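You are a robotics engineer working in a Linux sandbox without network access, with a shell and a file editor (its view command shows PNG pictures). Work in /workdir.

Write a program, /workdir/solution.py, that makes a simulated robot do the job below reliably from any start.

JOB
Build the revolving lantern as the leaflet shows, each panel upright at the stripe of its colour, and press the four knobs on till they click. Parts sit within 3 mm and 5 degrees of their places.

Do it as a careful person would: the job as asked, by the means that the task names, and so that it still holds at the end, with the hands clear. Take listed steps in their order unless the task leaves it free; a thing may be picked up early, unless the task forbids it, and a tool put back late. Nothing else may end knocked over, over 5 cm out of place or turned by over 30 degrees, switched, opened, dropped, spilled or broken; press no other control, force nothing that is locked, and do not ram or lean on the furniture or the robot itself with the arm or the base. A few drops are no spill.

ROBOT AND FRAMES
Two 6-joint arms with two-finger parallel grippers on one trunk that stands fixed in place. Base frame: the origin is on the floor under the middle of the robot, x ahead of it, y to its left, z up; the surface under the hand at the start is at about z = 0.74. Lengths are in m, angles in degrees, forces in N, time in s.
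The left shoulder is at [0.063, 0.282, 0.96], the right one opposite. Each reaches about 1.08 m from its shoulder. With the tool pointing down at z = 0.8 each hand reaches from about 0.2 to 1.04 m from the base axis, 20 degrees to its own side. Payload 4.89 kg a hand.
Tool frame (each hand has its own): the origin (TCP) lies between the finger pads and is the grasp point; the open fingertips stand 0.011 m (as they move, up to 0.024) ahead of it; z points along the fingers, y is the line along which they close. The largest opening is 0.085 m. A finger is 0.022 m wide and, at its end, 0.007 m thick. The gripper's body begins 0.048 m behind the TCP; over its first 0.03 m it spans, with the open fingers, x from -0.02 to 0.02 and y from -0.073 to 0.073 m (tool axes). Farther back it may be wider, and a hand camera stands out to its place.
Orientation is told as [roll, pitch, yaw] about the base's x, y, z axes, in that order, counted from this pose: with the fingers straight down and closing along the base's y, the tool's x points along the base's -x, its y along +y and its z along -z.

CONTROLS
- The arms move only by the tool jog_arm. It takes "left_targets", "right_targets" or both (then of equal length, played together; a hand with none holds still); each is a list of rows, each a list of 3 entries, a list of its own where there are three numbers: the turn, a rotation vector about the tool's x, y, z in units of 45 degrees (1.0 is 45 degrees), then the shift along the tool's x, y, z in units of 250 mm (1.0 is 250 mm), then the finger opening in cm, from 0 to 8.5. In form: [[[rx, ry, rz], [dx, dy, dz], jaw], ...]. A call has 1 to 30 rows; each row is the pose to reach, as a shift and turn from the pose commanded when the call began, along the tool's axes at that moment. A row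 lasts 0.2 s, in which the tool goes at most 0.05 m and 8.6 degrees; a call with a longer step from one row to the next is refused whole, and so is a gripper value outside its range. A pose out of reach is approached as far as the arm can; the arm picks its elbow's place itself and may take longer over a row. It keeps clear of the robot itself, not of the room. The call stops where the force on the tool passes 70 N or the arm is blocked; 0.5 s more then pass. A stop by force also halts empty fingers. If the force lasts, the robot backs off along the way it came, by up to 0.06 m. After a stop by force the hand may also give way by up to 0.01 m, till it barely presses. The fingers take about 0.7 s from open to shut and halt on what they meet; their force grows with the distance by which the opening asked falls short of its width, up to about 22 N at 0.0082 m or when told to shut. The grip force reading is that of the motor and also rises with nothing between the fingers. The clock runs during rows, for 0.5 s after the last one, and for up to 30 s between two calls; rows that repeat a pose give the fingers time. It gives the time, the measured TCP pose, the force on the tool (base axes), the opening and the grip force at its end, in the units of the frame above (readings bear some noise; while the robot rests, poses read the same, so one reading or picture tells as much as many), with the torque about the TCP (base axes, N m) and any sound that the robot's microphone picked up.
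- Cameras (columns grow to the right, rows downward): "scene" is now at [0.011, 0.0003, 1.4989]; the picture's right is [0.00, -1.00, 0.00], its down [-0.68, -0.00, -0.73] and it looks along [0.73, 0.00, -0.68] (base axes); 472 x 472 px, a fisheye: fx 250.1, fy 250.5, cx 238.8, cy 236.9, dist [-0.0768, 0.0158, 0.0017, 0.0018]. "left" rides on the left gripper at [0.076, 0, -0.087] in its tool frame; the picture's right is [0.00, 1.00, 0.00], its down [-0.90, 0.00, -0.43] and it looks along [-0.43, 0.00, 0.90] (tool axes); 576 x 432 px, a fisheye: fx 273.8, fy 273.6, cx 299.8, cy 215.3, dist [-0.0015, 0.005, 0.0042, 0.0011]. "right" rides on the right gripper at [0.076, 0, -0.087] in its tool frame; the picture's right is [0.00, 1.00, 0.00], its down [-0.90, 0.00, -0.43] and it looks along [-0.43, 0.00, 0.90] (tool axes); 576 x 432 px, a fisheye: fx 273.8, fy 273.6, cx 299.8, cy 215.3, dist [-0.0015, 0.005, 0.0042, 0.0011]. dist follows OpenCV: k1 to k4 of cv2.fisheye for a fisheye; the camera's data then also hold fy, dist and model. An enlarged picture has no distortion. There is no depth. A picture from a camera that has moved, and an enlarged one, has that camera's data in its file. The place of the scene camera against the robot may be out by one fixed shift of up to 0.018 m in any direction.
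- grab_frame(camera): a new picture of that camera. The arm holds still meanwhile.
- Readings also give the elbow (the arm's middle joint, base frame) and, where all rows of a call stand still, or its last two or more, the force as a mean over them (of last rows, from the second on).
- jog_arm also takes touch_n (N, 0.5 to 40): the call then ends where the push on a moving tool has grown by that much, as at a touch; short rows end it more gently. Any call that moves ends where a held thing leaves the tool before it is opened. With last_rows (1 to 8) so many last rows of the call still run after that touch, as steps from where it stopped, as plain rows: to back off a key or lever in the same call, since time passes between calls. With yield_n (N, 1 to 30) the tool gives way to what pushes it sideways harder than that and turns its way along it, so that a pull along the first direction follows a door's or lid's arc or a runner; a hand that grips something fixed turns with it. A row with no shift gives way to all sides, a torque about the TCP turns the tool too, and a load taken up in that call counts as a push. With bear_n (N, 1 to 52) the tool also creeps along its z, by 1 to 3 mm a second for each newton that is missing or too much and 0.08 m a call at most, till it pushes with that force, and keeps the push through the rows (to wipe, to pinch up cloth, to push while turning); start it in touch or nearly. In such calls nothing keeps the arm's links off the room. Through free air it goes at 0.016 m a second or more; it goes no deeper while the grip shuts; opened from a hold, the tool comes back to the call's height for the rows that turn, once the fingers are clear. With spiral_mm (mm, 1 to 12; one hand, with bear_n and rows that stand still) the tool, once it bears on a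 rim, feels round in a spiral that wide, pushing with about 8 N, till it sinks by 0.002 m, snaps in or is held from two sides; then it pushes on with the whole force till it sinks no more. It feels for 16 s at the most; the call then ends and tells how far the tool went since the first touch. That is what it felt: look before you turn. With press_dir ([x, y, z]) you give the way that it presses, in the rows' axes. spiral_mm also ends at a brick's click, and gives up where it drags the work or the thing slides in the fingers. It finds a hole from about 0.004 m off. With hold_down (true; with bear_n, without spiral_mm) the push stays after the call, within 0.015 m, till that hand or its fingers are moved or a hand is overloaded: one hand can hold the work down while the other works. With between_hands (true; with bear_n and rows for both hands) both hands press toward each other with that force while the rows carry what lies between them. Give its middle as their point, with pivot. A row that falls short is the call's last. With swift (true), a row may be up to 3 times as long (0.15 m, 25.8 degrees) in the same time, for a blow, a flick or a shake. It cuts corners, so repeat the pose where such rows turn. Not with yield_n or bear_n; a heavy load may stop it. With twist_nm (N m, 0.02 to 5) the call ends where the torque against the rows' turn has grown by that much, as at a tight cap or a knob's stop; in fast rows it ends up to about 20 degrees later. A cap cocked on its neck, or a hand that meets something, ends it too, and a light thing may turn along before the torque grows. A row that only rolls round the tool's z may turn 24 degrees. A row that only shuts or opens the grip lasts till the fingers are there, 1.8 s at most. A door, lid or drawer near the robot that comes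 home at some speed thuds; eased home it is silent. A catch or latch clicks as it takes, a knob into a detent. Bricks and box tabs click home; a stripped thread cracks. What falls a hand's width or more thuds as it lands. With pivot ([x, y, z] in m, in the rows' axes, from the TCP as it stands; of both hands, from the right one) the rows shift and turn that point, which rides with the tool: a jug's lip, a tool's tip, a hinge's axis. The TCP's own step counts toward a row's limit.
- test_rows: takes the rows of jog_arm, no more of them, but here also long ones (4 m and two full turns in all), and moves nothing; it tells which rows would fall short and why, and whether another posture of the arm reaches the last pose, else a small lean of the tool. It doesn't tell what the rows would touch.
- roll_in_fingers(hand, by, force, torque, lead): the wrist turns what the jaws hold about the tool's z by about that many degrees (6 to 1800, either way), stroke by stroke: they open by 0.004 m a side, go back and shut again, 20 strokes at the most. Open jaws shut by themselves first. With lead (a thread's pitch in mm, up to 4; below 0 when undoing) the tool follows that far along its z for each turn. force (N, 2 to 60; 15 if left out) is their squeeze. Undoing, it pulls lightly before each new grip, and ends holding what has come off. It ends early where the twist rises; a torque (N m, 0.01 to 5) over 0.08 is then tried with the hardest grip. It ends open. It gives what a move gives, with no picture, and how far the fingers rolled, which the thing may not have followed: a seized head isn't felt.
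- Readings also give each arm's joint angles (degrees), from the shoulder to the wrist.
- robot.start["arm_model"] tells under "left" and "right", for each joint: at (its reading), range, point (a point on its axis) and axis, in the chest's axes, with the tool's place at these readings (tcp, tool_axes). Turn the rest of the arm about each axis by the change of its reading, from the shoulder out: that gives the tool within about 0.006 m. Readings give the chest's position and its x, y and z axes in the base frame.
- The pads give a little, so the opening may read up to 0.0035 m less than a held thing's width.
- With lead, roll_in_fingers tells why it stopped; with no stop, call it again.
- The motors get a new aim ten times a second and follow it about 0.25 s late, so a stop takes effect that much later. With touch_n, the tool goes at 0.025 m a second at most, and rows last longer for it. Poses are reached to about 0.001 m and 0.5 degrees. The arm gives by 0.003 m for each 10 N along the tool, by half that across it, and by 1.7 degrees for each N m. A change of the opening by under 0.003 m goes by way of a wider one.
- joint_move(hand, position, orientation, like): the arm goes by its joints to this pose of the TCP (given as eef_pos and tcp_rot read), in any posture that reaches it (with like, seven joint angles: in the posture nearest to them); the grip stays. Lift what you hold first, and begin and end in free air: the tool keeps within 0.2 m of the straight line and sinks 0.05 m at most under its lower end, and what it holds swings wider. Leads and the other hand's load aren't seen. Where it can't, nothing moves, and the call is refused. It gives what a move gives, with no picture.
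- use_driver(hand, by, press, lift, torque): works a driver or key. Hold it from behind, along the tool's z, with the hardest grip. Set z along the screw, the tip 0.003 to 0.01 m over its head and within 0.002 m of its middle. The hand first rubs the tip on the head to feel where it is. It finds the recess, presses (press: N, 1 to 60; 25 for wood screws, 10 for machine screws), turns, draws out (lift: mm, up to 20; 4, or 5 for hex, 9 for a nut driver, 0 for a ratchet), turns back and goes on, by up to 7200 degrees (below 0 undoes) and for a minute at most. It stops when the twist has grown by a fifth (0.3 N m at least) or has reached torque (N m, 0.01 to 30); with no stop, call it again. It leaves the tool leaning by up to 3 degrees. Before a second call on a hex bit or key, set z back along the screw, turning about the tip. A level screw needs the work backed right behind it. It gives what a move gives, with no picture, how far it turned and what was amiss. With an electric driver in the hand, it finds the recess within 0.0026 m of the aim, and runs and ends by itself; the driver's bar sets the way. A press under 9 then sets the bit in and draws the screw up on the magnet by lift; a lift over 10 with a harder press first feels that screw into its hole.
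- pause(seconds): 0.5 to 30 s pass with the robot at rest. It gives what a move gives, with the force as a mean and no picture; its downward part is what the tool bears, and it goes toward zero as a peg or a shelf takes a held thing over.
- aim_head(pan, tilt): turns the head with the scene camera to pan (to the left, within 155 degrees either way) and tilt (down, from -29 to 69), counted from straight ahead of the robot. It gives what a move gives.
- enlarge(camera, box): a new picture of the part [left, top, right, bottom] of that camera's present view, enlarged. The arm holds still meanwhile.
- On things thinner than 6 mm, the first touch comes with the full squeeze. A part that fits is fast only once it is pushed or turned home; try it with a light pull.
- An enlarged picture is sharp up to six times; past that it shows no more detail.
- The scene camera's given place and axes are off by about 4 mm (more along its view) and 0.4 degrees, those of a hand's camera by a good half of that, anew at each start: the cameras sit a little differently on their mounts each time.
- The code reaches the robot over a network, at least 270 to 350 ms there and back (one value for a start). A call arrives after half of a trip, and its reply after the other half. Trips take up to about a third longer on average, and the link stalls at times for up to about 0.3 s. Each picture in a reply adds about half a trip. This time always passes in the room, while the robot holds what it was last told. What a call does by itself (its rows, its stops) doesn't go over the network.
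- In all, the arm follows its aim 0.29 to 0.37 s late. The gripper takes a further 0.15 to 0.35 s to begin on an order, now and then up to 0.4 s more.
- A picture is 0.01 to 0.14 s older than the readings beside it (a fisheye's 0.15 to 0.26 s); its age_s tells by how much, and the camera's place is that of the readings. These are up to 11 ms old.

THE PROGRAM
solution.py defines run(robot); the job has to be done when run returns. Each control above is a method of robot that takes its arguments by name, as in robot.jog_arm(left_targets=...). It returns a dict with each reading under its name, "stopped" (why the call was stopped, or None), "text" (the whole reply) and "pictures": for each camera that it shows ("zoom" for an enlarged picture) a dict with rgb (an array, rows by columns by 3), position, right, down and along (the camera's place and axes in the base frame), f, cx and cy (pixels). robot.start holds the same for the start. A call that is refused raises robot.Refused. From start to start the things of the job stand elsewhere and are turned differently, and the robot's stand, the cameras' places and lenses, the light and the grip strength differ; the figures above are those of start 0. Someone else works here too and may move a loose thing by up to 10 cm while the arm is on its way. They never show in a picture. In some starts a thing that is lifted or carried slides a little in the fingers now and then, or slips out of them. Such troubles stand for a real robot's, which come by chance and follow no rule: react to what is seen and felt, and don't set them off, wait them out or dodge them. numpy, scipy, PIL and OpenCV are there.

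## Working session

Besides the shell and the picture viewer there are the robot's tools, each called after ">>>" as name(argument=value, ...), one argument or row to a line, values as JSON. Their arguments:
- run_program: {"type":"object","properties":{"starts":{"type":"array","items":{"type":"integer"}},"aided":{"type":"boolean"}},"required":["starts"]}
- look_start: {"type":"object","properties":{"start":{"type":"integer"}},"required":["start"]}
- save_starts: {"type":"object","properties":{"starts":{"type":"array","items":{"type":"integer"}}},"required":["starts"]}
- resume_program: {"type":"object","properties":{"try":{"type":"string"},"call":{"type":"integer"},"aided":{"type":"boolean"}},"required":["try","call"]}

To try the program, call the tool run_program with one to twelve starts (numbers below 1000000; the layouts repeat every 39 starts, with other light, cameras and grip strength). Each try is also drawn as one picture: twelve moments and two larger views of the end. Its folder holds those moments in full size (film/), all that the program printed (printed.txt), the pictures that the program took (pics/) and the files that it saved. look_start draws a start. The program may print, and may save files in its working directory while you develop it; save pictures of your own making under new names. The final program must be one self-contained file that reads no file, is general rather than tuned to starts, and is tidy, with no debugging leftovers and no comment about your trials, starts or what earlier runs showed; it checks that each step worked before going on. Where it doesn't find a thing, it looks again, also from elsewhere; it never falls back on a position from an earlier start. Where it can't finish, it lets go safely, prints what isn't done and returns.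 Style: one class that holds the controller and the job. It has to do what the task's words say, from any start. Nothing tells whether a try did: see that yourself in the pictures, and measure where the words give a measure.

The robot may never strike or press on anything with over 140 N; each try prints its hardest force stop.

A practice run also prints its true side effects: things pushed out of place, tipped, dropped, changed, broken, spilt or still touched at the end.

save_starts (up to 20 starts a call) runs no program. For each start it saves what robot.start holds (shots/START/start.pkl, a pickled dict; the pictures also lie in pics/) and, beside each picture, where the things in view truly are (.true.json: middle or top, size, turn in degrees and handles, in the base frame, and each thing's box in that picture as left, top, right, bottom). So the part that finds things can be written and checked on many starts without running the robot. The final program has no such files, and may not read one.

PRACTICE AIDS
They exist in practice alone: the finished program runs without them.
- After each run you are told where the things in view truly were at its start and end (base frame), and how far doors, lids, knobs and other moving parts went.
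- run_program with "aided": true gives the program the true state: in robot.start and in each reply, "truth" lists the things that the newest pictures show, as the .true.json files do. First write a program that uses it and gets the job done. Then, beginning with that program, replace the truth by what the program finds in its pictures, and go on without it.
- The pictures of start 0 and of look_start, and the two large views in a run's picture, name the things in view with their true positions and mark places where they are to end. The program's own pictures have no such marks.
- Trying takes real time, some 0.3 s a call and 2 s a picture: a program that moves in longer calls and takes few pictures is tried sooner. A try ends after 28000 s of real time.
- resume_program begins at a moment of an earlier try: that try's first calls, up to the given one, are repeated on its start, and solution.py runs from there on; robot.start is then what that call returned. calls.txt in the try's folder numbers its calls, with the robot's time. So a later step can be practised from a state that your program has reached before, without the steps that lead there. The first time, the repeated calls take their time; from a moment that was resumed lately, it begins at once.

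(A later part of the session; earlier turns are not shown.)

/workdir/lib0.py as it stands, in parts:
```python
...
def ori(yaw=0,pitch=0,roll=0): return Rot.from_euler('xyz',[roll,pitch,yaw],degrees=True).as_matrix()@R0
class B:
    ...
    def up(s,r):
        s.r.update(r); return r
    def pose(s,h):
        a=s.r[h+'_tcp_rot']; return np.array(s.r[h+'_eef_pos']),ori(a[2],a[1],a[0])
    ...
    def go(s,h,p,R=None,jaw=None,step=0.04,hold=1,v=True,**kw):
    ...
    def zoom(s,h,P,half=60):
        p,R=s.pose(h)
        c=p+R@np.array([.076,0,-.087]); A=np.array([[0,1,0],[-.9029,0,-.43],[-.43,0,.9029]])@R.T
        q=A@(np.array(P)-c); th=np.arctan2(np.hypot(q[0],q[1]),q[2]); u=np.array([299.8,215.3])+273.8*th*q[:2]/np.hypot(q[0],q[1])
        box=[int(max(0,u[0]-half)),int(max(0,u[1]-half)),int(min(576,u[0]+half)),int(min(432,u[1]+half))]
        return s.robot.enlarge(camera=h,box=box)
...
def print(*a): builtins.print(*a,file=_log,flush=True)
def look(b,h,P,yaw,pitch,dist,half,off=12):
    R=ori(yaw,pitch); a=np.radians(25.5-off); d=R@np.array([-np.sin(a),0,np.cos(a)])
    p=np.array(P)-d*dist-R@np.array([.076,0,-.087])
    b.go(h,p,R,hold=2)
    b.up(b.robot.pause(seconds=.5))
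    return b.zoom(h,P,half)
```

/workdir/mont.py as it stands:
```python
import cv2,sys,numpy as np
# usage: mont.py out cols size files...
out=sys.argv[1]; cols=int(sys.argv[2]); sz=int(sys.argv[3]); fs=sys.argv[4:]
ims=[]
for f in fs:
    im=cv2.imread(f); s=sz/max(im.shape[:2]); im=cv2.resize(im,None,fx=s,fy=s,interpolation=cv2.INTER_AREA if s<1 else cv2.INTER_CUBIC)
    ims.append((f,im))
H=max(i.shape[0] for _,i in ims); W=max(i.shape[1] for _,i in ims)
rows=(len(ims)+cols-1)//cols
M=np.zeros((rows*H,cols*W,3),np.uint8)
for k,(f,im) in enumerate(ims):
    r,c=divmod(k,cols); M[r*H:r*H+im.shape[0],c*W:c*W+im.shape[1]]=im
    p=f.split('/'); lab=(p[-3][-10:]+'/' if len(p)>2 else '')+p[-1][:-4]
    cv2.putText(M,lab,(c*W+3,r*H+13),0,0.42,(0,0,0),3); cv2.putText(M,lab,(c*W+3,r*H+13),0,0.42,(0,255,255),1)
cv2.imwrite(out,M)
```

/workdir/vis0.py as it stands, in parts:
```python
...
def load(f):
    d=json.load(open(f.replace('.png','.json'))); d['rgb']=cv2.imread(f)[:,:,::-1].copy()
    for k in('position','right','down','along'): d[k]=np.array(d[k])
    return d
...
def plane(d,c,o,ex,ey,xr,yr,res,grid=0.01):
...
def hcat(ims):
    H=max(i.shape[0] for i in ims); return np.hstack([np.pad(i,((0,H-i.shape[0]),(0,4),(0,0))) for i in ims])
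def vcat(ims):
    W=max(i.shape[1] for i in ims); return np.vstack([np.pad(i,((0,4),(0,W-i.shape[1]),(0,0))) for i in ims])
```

View /workdir/pics/m.png

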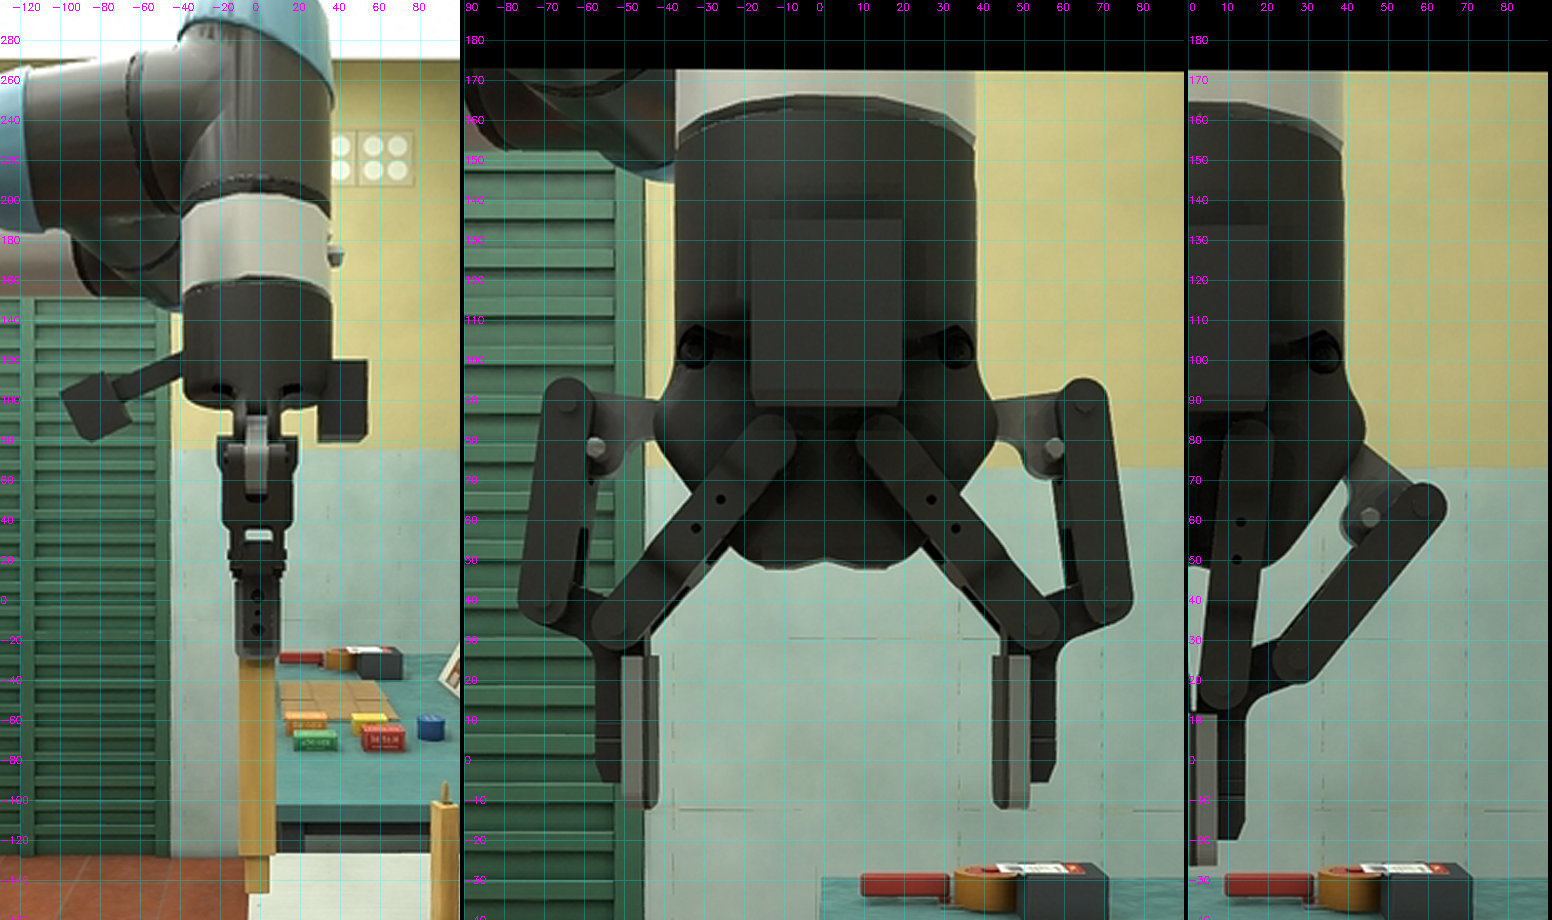

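```bash
cd /workdir; cat > g2.py <<'EOF'
from vis0 import *
P='runs/005_start0/pics/'; C=np.load('c1.npz'); cl=C['left'][8:]; cr=C['right'][8:]*0; L=lambda k:load(P+f'{k:03d}_zoom.png')
L4=lambda k:load(f'runs/004_start0/pics/{k:03d}_zoom.png')
X,Y,Z=np.eye(3)
def side(d,c,o,xr,yr,res,g):
    v=np.array(o)-d['position']; v[2]=0; v/=np.linalg.norm(v); return plane(d,c,o,np.cross(v,Z),Z,xr,yr,res,g)
a=side(L(22),cr,[.825,-.0203,.74],(-.02,.02),(.015,.14),.00025,.01)
b=side(L(26),cr,[.705,-.151,.74],(-.02,.02),(-.01,.05),.00012,.005)
c=side(L4(33),cl,[.683,.429,.74],(-.015,.015),(-.01,.035),.0001,.005)
d=plane(L(71),cl,[.6,-.15+.009,1.1],X,Z,(-.015,.015),(-.15,-.1),.0001,.005)
e=plane(L(72),cl,[.6,-.15,1.1],X,Z,(-.015,.015),(-.005,.045),.0001,.005)
f=plane(L4(30),cl,[1.027,.469,.81],X,Y,(-.05,.05),(-.05,.05),.0002,.01)
g=plane(L4(30),cl,[1.027,.469,.829],X,Y,(-.015,.015),(-.02,.02),.0001,.005)
h=plane(L4(24),cr,[.785,-.308,.901],[.966,-.259,0],[.259,.966,0],(-.015,.025),(-.02,.02),.0001,.005)
i=plane(load('runs/003_start0/pics/008_zoom.png'),cr,[.969,-.231,.749],[.9945,.1045,0],[-.1045,.9945,0],(-.09,.09),(-.09,.09),.00036,.02)
cv2.imwrite('pics/m.png',vcat([hcat([a,b,c,d,e]),hcat([f,g,h,i])]))
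EOF
python3 g2.py
```

```text
(no output)
```

View /workdir/pics/m.png

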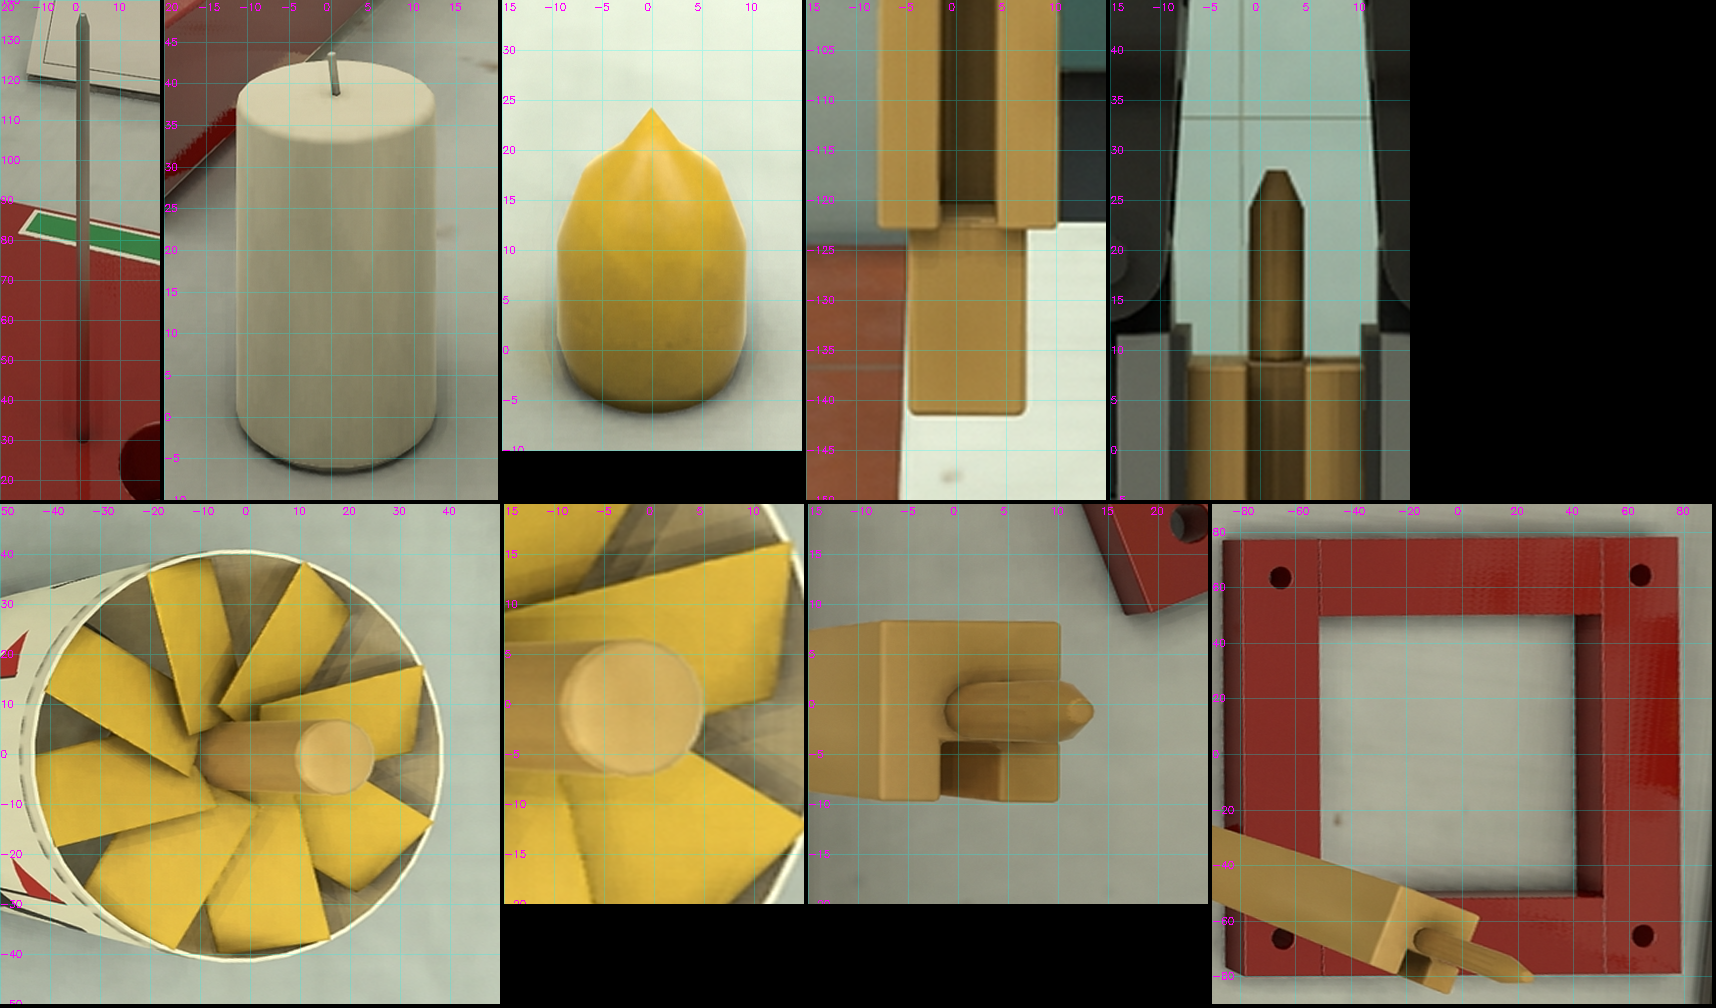

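```bash
cd /workdir; cat lib0.py > solution.py; cat >> solution.py <<'EOF'
def run(robot):
    b=B(robot)
    def raw(d,n=1,hold=0,**kw):
        R=b.pose('right')[1]; dd=R.T@np.array(d)/250
        rows=[[[0,0,0],(dd*min(1,k/n)).tolist(),3] for k in range(1,n+1+hold)]
        r=b.up(robot.jog_arm(right_targets=rows,**kw)); rep(('move',d,n,hold))
    def rep(t): print(t,b.r['time'],((np.array(b.r['right_eef_pos'])-[.78,-.05,1.0])*1000).round(1),b.r['right_tcp_rot'])
    b.go('right',[0.78,-0.05,1.0],ori(0),jaw=3,hold=0); rep('go')
    for k in range(3): b.up(robot.pause(seconds=.5)); rep('pause')
    for k in range(3): raw([0,0,0])
    for k in range(3): raw([0.5,0,0])
    for k in range(3): raw([-0.5,0,0])
    for k in range(2): raw([0,0.5,0],1,3)
    for k in range(2): raw([0,-0.5,0],1,3)
    for k in range(3): raw([0,0,-5],5)
    for k in range(2): raw([0,0,-10],5,touch_n=5)
    raw([0,0,35],1)
    for k in range(2): b.up(robot.pause(seconds=.5)); rep('pause')
    raw([0,0,-100],3); raw([0,0,0]); raw([0,0,100],3,3); raw([0,0,0])
    b.go('right',[0.6,-0.3,1.0],ori(0),jaw=8.5)
    R=ori(0,-20); z=R[:,2]; G=np.array([1.027,.469,.819])-z*0.018
    b.go('left',G+[0,0,.06],R,jaw=4)
    b.go('left',G,R,step=.01,touch_n=4)
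    b.go('left',G,R,jaw=0,hold=5)
    b.go('left',G+[-.02,0,.1],R,step=.02)
    b.zoom('left',G+[-.02,0,.07],130)
    b.go('left',[.62,.1,1.1],ori(-90,-20))
    look(b,'right',[.62,.09,1.05],90,-100,.3,80)
    b.go('left',[.62,.1,1.1],ori(-90,-85))
    b.zoom('right',[.62,.06,1.1],70)
    b.go('left',[.62,.1,1.1],ori(-90,-110))
    b.zoom('right',[.62,.06,1.1],70)
    b.go('left',[.62,.2,1.1],ori(-90,-20))
    b.go('left',G+[-.02,0,.1],R)
    b.go('left',G+[0,0,.02],R)
    b.go('left',G-[0,0,.005],R,step=.005,touch_n=3)
    b.go('left',b.pose('left')[0],R,jaw=4,hold=5)
    b.go('left',G+[-.02,0,.1],R)
    K=np.array([.683,.429,.7685])
    b.go('left',K+[0,0,.05],ori(0),jaw=4)
    b.go('left',K,ori(0),step=.01,touch_n=4)
    b.go('left',K,ori(0),jaw=0,hold=5)
    b.go('left',K+[0,0,.1],ori(0))
    b.zoom('left',K+[0,0,.085],48)
    b.go('left',[.62,.0,1.1],ori(-90,-110))
    b.zoom('right',[.62,-.02,1.1],48)
EOF
```

```text
(no output)
```

>>> run_program(
  starts=[0],
)

```text
start 0: the program ran to its end; ended at 105 s after 56 calls; force stops 0; side effects: lantern knob2 is still touched; picture: runs/006_start0/film.png
truly, at the start (base frame, m): stub candle middle [0.705, -0.151, 0.759], turned 117.0 degrees; picture drum middle [1.027, 0.469, 0.784], turned 104.0 degrees; grooved post middle [0.799, -0.258, 0.836], turned -105.0 degrees; grooved post middle [0.785, -0.308, 0.836], turned -105.0 degrees; grooved post middle [0.771, -0.358, 0.836], turned -105.0 degrees; grooved post middle [0.757, -0.408, 0.836], turned -105.0 degrees; red blossom panel middle [0.808, 0.167, 0.813], turned -90.0 degrees; yellow butterfly panel middle [0.724, 0.166, 0.813], turned -90.0 degrees; green lotus panel middle [0.85, 0.167, 0.813], turned -90.0 degrees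; blue moon panel middle [0.766, 0.167, 0.813], turned -90.0 degrees; top frame middle [0.969, -0.231, 0.744], turned -84.0 degrees; corner knob middle [0.632, 0.235, 0.752], turned 111.0 degrees; corner knob middle [0.683, 0.429, 0.752], turned -81.0 degrees; corner knob middle [0.914, 0.31, 0.752], turned 56.0 degrees; corner knob middle [0.712, 0.293, 0.752], turned 76.0 degrees; post block middle [0.778, -0.333, 0.755], turned -105.0 degrees
truly, at the end (base frame, m): stub candle middle [0.705, -0.151, 0.759], turned 117.0 degrees; picture drum middle [1.027, 0.469, 0.784], turned 104.0 degrees; grooved post middle [0.799, -0.258, 0.836], turned -105.0 degrees; grooved post middle [0.785, -0.308, 0.836], turned -105.0 degrees; grooved post middle [0.771, -0.358, 0.836], turned -105.0 degrees; grooved post middle [0.757, -0.408, 0.836], turned -105.0 degrees; red blossom panel middle [0.808, 0.167, 0.813], turned -90.0 degrees; yellow butterfly panel middle [0.724, 0.166, 0.813], turned -90.0 degrees; green lotus panel middle [0.85, 0.167, 0.813], turned -90.0 degrees; blue moon panel middle [0.766, 0.167, 0.813], turned -90.0 degrees; top frame middle [0.969, -0.231, 0.744], turned -84.0 degrees; corner knob middle [0.632, 0.235, 0.752], turned 111.0 degrees; corner knob middle [0.628, 0.025, 1.083], turned -175.0 degrees; corner knob middle [0.914, 0.31, 0.752], turned 56.0 degrees; corner knob middle [0.712, 0.293, 0.752], turned 76.0 degrees; lantern floor middle [0.825, -0.02, 0.808], turned -90.0 degrees
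```

```bash
cd /workdir; D=$(ls -d runs/* | tail -1); cat $D/log.txt | cut -c1-165 | grep -v "^l t.*stop None" ; grep -E "gap 0.01" $D/log.txt | head -2; python3 mont.py pics/m.png 3 500 $D/pics/*zoom.png
```

```text
r t 2.1 p [0.7799, -0.0494, 1.0004] err [-0.1  0.6  0.4] rot [-0.1, 0.0, 0.0] F [0.7, -0.1, 0.5] T [-0.03, -0.01, 0.01] gap 0.0303 0.0 stop None []
go 2.1 [-0.1  0.6  0.4] [-0.1, 0.0, 0.0]
pause 3.5 [-0.1  0.1  0.2] [0.0, -0.1, 0.0]
pause 4.8 [-0.1  0.1  0.2] [0.0, -0.1, 0.0]
pause 6.2 [-0.1  0.1  0.1] [0.0, -0.1, 0.0]
('move', [0, 0, 0], 1, 0) 7.3 [-0.1  0.1  0.2] [0.0, -0.1, 0.0]
('move', [0, 0, 0], 1, 0) 8.5 [-0.1  0.1  0.1] [0.0, -0.1, 0.0]
('move', [0, 0, 0], 1, 0) 9.7 [-0.1  0.1  0.2] [0.0, -0.1, 0.0]
('move', [0.5, 0, 0], 1, 0) 10.9 [0.9 0.1 0. ] [0.0, 0.0, 0.0]
('move', [0.5, 0, 0], 1, 0) 12.0 [0.9 0.1 0. ] [0.0, -0.1, 0.0]
('move', [0.5, 0, 0], 1, 0) 13.2 [ 2.  -0.1  0. ] [0.0, 0.0, 0.0]
('move', [-0.5, 0, 0], 1, 0) 14.4 [0.7 0.2 0.1] [0.0, -0.1, 0.0]
('move', [-0.5, 0, 0], 1, 0) 15.6 [0.7 0.1 0. ] [0.0, -0.1, 0.0]
('move', [-0.5, 0, 0], 1, 0) 16.8 [0.  0.1 0.2] [0.0, -0.1, 0.0]
('move', [0, 0.5, 0], 1, 3) 18.6 [0.  0.9 0.1] [0.0, 0.0, 0.0]
('move', [0, 0.5, 0], 1, 3) 20.3 [0.  0.9 0.1] [0.0, -0.1, 0.0]
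('move', [0, -0.5, 0], 1, 3) 22.1 [ 0.  -0.3  0.1] [0.0, -0.1, 0.0]
('move', [0, -0.5, 0], 1, 3) 23.9 [ 0.  -0.3  0.1] [0.0, -0.1, 0.0]
('move', [0, 0, -5], 5, 0) 25.9 [ 1.  -0.1 -5.4] [0.0, 0.0, 0.0]
('move', [0, 0, -5], 5, 0) 27.9 [ -0.5   0.1 -10.4] [0.0, -0.1, 0.0]
('move', [0, 0, -5], 5, 0) 29.9 [ -0.5  -0.1 -15.1] [0.0, 0.0, 0.0]
('move', [0, 0, -10], 5, 0) 31.9 [ -0.1   0.1 -25.3] [0.0, 0.0, 0.0]
('move', [0, 0, -10], 5, 0) 33.9 [ -0.1   0.1 -34.6] [0.0, 0.0, 0.0]
('move', [0, 0, 35], 1, 0) 35.1 [-1.3  1.   0.4] [0.0, -0.1, 0.0]
pause 36.4 [-1.3  1.1  0.6] [0.0, -0.1, 0.0]
pause 37.8 [-1.3  1.1  0.6] [0.0, -0.1, 0.0]
('move', [0, 0, -100], 3, 0) 39.4 [  1.1   1.  -99.9] [0.0, 0.0, 0.0]
('move', [0, 0, 0], 1, 0) 40.5 [  1.2   0.9 -99.9] [0.0, -0.1, 0.0]
('move', [0, 0, 100], 3, 3) 42.7 [ 1.3 -0.4 -0.9] [0.0, -0.1, 0.0]
('move', [0, 0, 0], 1, 0) 43.9 [ 1.3 -0.4 -0.9] [0.0, -0.1, 0.0]
r t 46.7 p [0.5989, -0.2995, 1.0026] err [-1.1  0.5  2.6] rot [0.0, 0.1, 0.0] F [-0.9, 0.5, 0.2] T [0.03, -0.03, 0.01] gap 0.0851 0.1 stop None []
r t 67.3 p [0.6165, -0.1386, 1.0174] err [ -3.5 -26.   -2.9] rot [79.0, -79.7, 0.5] F [0.3, 1.0, -0.1] T [0.02, 0.0, -0.01] gap 0.0851 0.0 stop None []
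l t 85.8 p [1.0217, 0.4695, 0.8355] err [0.9 0.5 4.6] rot [0.0, -20.1, -0.2] F [-0.9, 0.0, 0.1] T [0.02, -0.01, -0.01] gap 0.0136 21.4 stop stopped in row 6 (left ha
l t 56.4 p [1.0209, 0.4679, 0.836] err [ 0.1 -1.1  0.1] rot [0.0, -19.9, -0.1] F [0.7, 0.0, -0.2] T [0.01, -0.02, -0.01] gap 0.0136 22.1 stop None []
l t 58.8 p [1.002, 0.4699, 0.9355] err [ 1.2  0.9 -0.4] rot [0.0, -19.9, 0.0] F [-1.3, -1.0, -1.6] T [-0.02, 0.0, 0.03] gap 0.0136 21.4 stop None []
```

View /workdir/pics/m.png

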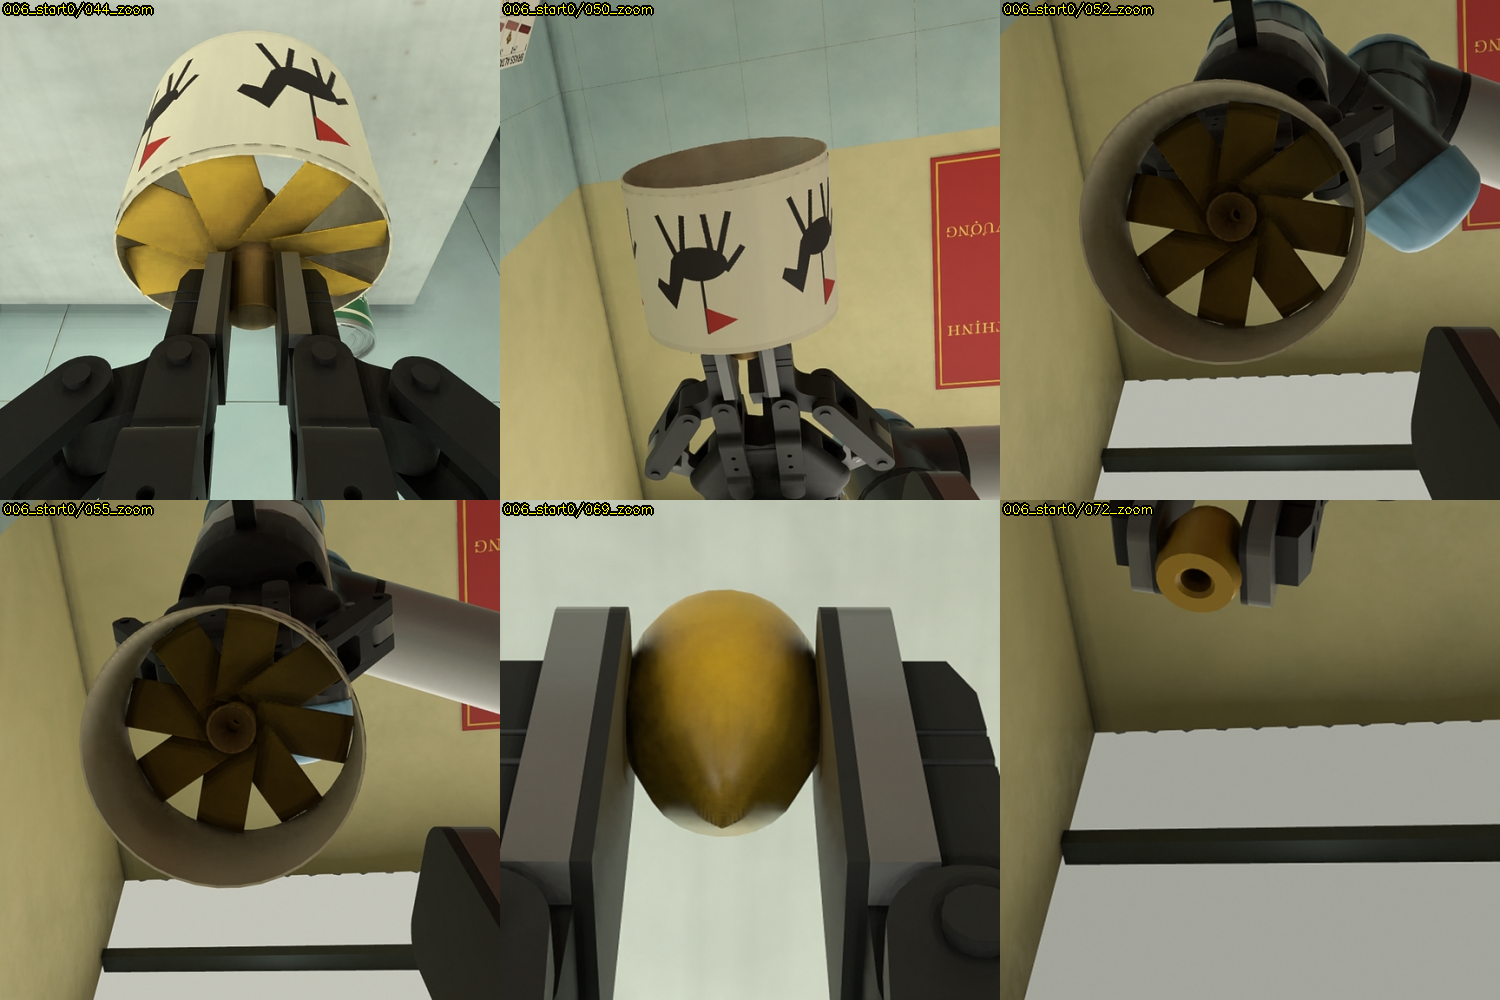

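```bash
mkdir -p /workdir/src; cd /workdir
cat > src/a_geom.py <<'EOF'
"""Builds the revolving lantern with a two-armed robot.

The hand cameras are first calibrated on the lantern's floor. Then each part is found by its
colour, measured by fitting its edges, picked up, measured again in the hand, put in by touch and
checked in its place. Lengths are in metres and angles in degrees; the tables of shapes are in
millimetres. A pose is a 4 x 4 matrix.
"""
from itertools import product
from types import SimpleNamespace as Record

import cv2
import numpy as np
from scipy.optimize import least_squares
from scipy.spatial.transform import Rotation

MM = 0.001
X, Y, Z = np.eye(3)
HANDS = ("left", "right")
OTHER = {"left": "right", "right": "left"}
SIDE = {"left": 1, "right": -1}


# ---------------------------------------------------------------------------------------- poses

def pose_at(position=(0, 0, 0), yaw=0.0, pitch=0.0, roll=0.0):
    pose = np.eye(4)
    pose[:3, :3] = Rotation.from_euler("xyz", [roll, pitch, yaw], degrees=True).as_matrix()
    pose[:3, 3] = position
    return pose


def tool_at(position, yaw=0.0, pitch=0.0, roll=0.0):
    """The tool's pose for angles as the robot tells them: all zero is fingers down."""
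    return pose_at(position, yaw, pitch, roll) @ np.diag([-1.0, 1.0, -1.0, 1.0])


def tool_angles(pose):
    """Yaw, pitch and roll of a tool's pose."""
    return Rotation.from_matrix(pose[:3, :3] * [-1, 1, -1]).as_euler("xyz", degrees=True)[::-1]


def nudge(step):
    """The pose for a shift and a rotation vector in radians; also for a stack of them."""
    step = np.asarray(step, float)
    pose = np.zeros(step.shape[:-1] + (4, 4))
    pose[..., :3, :3] = Rotation.from_rotvec(step[..., 3:]).as_matrix()
    pose[..., :3, 3] = step[..., :3]
    pose[..., 3, 3] = 1
    return pose


def shifted(pose, shift):
    moved = pose.copy()
    moved[:3, 3] += shift
    return moved


def inverse(pose):
    return np.linalg.inv(pose)


def carry(pose, points):
    """Points of a frame, told in the frame in which its pose is given."""
    return np.asarray(points) @ pose[:3, :3].T + pose[:3, 3]


def unit(vectors):
    return vectors / np.maximum(np.linalg.norm(vectors, axis=-1, keepdims=True), 1e-12)


def wrap(angle, period=360.0):
    return (angle + period / 2) % period - period / 2


def yaw_of(pose):
    return np.degrees(np.arctan2(pose[1, 0], pose[0, 0]))


def lean_of(pose):
    return np.degrees(np.arccos(np.clip(pose[2, 2], -1, 1)))


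def turn_between(first, second):
    return np.degrees(Rotation.from_matrix(first[:3, :3].T @ second[:3, :3]).magnitude())


def gap_between(first, second):
    return np.linalg.norm(first[:3, 3] - second[:3, 3])


# --------------------------------------------------------------------------------------- solids
# A solid is a box, or a cylinder along its z, given by its pose and its half sizes.

def block(x, y, z, is_round=False):
    """A solid from its three ranges in millimetres; a single number n stands for (-n, n)."""
    low, high = np.array([(-r, r) if np.isscalar(r) else r for r in (x, y, z)], float).T * MM
    return Record(pose=pose_at((low + high) / 2), half=abs(high - low) / 2, is_round=is_round)


def rod(radius, z):
    return block(radius, radius, z, is_round=True)


def placed(pose, solids):
    return [Record(pose=pose @ s.pose, half=s.half, is_round=s.is_round) for s in solids]


def skeleton(solids, spacing=0.008):
    """Points along the edges of solids."""
    points = [np.zeros((0, 3))]
    for solid in solids:
        ticks = [np.linspace(-h, h, int(2 * h / spacing) + 2) for h in solid.half]
        if solid.is_round:
            angles = np.linspace(0, 2 * np.pi, 4 + int(4 * solid.half[0] / spacing), False)
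            own = [(solid.half[0] * np.cos(a), solid.half[0] * np.sin(a), z)
                   for k, a in enumerate(angles)
                   for z in (ticks[2][[0, -1]] if k % 3 else ticks[2])]
        else:
            ends = [t[[0, -1]] for t in ticks]
            own = [p for k in range(3) for p in product(*ends[:k], ticks[k], *ends[k + 1:])]
        points.append(carry(solid.pose, own))
    return np.concatenate(points)


def distance(points, solids):
    """For each point the distance to the nearest solid; below zero inside one."""
    nearest = np.full(len(points), np.inf)
    for solid in solids:
        local = (points - solid.pose[:3, 3]) @ solid.pose[:3, :3]
        out = abs(local) - solid.half
        if solid.is_round:
            out[:, 0] = np.hypot(local[:, 0], local[:, 1]) - solid.half[0]
            out[:, 1] = -np.inf
        outside = np.sqrt((np.maximum(out, 0) ** 2).sum(1))
        nearest = np.minimum(nearest, outside + np.minimum(out.max(1), 0))
    return nearest


def hidden(points, eye, solids, margin=0.0):
    """Which points lie behind a solid, grown by the margin, as seen from the eye."""
    behind = np.zeros(len(points), bool)
    for solid in solids:
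        start = (eye - solid.pose[:3, 3]) @ solid.pose[:3, :3]
        ray = (points - eye) @ solid.pose[:3, :3] + 1e-12
        half = solid.half + margin
        near, far = (-half - start) / ray, (half - start) / ray
        enter, leave = np.minimum(near, far).max(1), np.maximum(near, far).min(1)
        if solid.is_round:
            square = (ray[:, :2] ** 2).sum(1)
            middle = -(ray[:, :2] @ start[:2]) / square
            chord = middle ** 2 - (start[:2] @ start[:2] - half[0] ** 2) / square
            chord = np.sqrt(np.maximum(chord, 0))
            enter, leave = np.maximum(enter, middle - chord), np.minimum(leave, middle + chord)
        behind |= (enter < leave) & (enter < 1) & (enter > 0)
    return behind


# ---------------------------------------------------------------------------------------- robot

UPPER_ARM, FOREARM, WRIST_OFFSET, WRIST_LINK, TOOL_LENGTH = 0.425, 0.392, 0.134, 0.1, 0.242
WIDE_OPEN = 0.085
CAMERA_MOUNT = np.array([[0, -0.9028, -0.43, 0.076], [1, 0, 0, 0],
                         [0, -0.43, 0.9028, -0.087], [0, 0, 0, 1]])


def fingertip(opening):
    """How far the fingertips stand ahead of the TCP."""
    swing = (opening / 2 - 0.0055) / 0.0573
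    return 0.0243 - 0.0573 * (1 - np.sqrt(1 - swing ** 2))


def gripper_solids(opening):
    """The gripper with its camera in the tool's frame; the first two solids are the pads."""
    half, tip = opening / 2 / MM, fingertip(opening) / MM
    finger = [(11, 0, 8, tip - 38, tip), (10, 8, 15, tip - 42, tip - 6),
              (14, 1, 33, tip - 58, tip - 38), (18, 1, 45 - half / 4, tip - 72, tip - 52)]
    solids = [block(x, (side * (half + inner), side * (half + outer)), (back, front))
              for x, inner, outer, back, front in finger for side in (1, -1)]
    return solids + [block(20, 65 + half / 4, (-95, -47)), rod(39, (-290, -93)),
                     block((62, 100), 16, (-116, -78)), block((35, 70), 6, (-125, -98)),
                     block((-55, -28), 17, (-121, -78))]


def arm_posture(shoulder, side, pose):
    """How an arm with its elbow up holds the tool at a pose, or None if it cannot.

    Gives the arm's heading, the reach and wrist turn that are left, and the line of its links.
    """
    wrist = pose[:3, 3] - TOOL_LENGTH * pose[:3, 2]
    out = (wrist - shoulder)[:2]
    if np.hypot(*out) < 0.28:
        return None
    heading = np.arctan2(out[1], out[0]) + side * np.arcsin(WRIST_OFFSET / np.hypot(*out))
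    ahead = np.array([np.cos(heading), np.sin(heading), 0])
    across = np.array([ahead[1], -ahead[0], 0])
    link = np.cross(across, pose[:3, 2])
    if np.linalg.norm(link) < 0.35:
        return None
    link, inward = unit(link), side * across
    forearm_end = wrist - WRIST_LINK * link - WRIST_OFFSET * inward
    span = np.linalg.norm(forearm_end - shoulder)
    turn = np.degrees(np.arccos(np.clip(-pose[:3, 0] @ link, -1, 1)))
    if span > UPPER_ARM + FOREARM - 0.003 or turn > 170:
        return None
    line = (forearm_end - shoulder) / span
    along = (UPPER_ARM ** 2 - FOREARM ** 2 + span ** 2) / (2 * span)
    elbow = shoulder + along * line + np.sqrt(UPPER_ARM ** 2 - along ** 2) * np.cross(across, line)
    links = [shoulder + WRIST_OFFSET * inward, elbow + WRIST_OFFSET * inward, elbow, forearm_end,
             forearm_end + WRIST_OFFSET * inward, wrist]
    return Record(heading=np.degrees(heading), reach_left=UPPER_ARM + FOREARM - span,
                  turn_left=170 - turn,
                  links=np.concatenate([np.linspace(a, b, 6) for a, b in zip(links, links[1:])]))

EOF
cat > exp_survey.py <<'EOF'
exec(open('lib0.py').read()) if False else None
EOF
cat lib0.py > solution.py; cat >> solution.py <<'EOF'
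def run(robot):
    b=B(robot)
    def both(pl,pr):
        rl=b.rows('left',pl,ori(0),8.5); rr=b.rows('right',pr,ori(0),8.5); n=max(len(rl),len(rr))+2
        b.up(robot.jog_arm(left_targets=rl+[rl[-1]]*(n-len(rl)),right_targets=rr+[rr[-1]]*(n-len(rr))))
    for pl,pr in (([.80,.50,1.12],[.74,-.12,1.12]),([.74,.14,1.12],[.80,-.50,1.12])):
        both(pl,pr)
        for h in('left','right'):
            robot.enlarge(camera=h,box=[135,0,465,330]); robot.grab_frame(camera=h)
    both([.45,.55,1.1],[.45,-.55,1.1])
    b.up(robot.aim_head(pan=0,tilt=42))
    robot.enlarge(camera='scene',box=[100,130,250,280]); robot.enlarge(camera='scene',box=[225,130,375,280])
EOF
```

```text
(no output)
```

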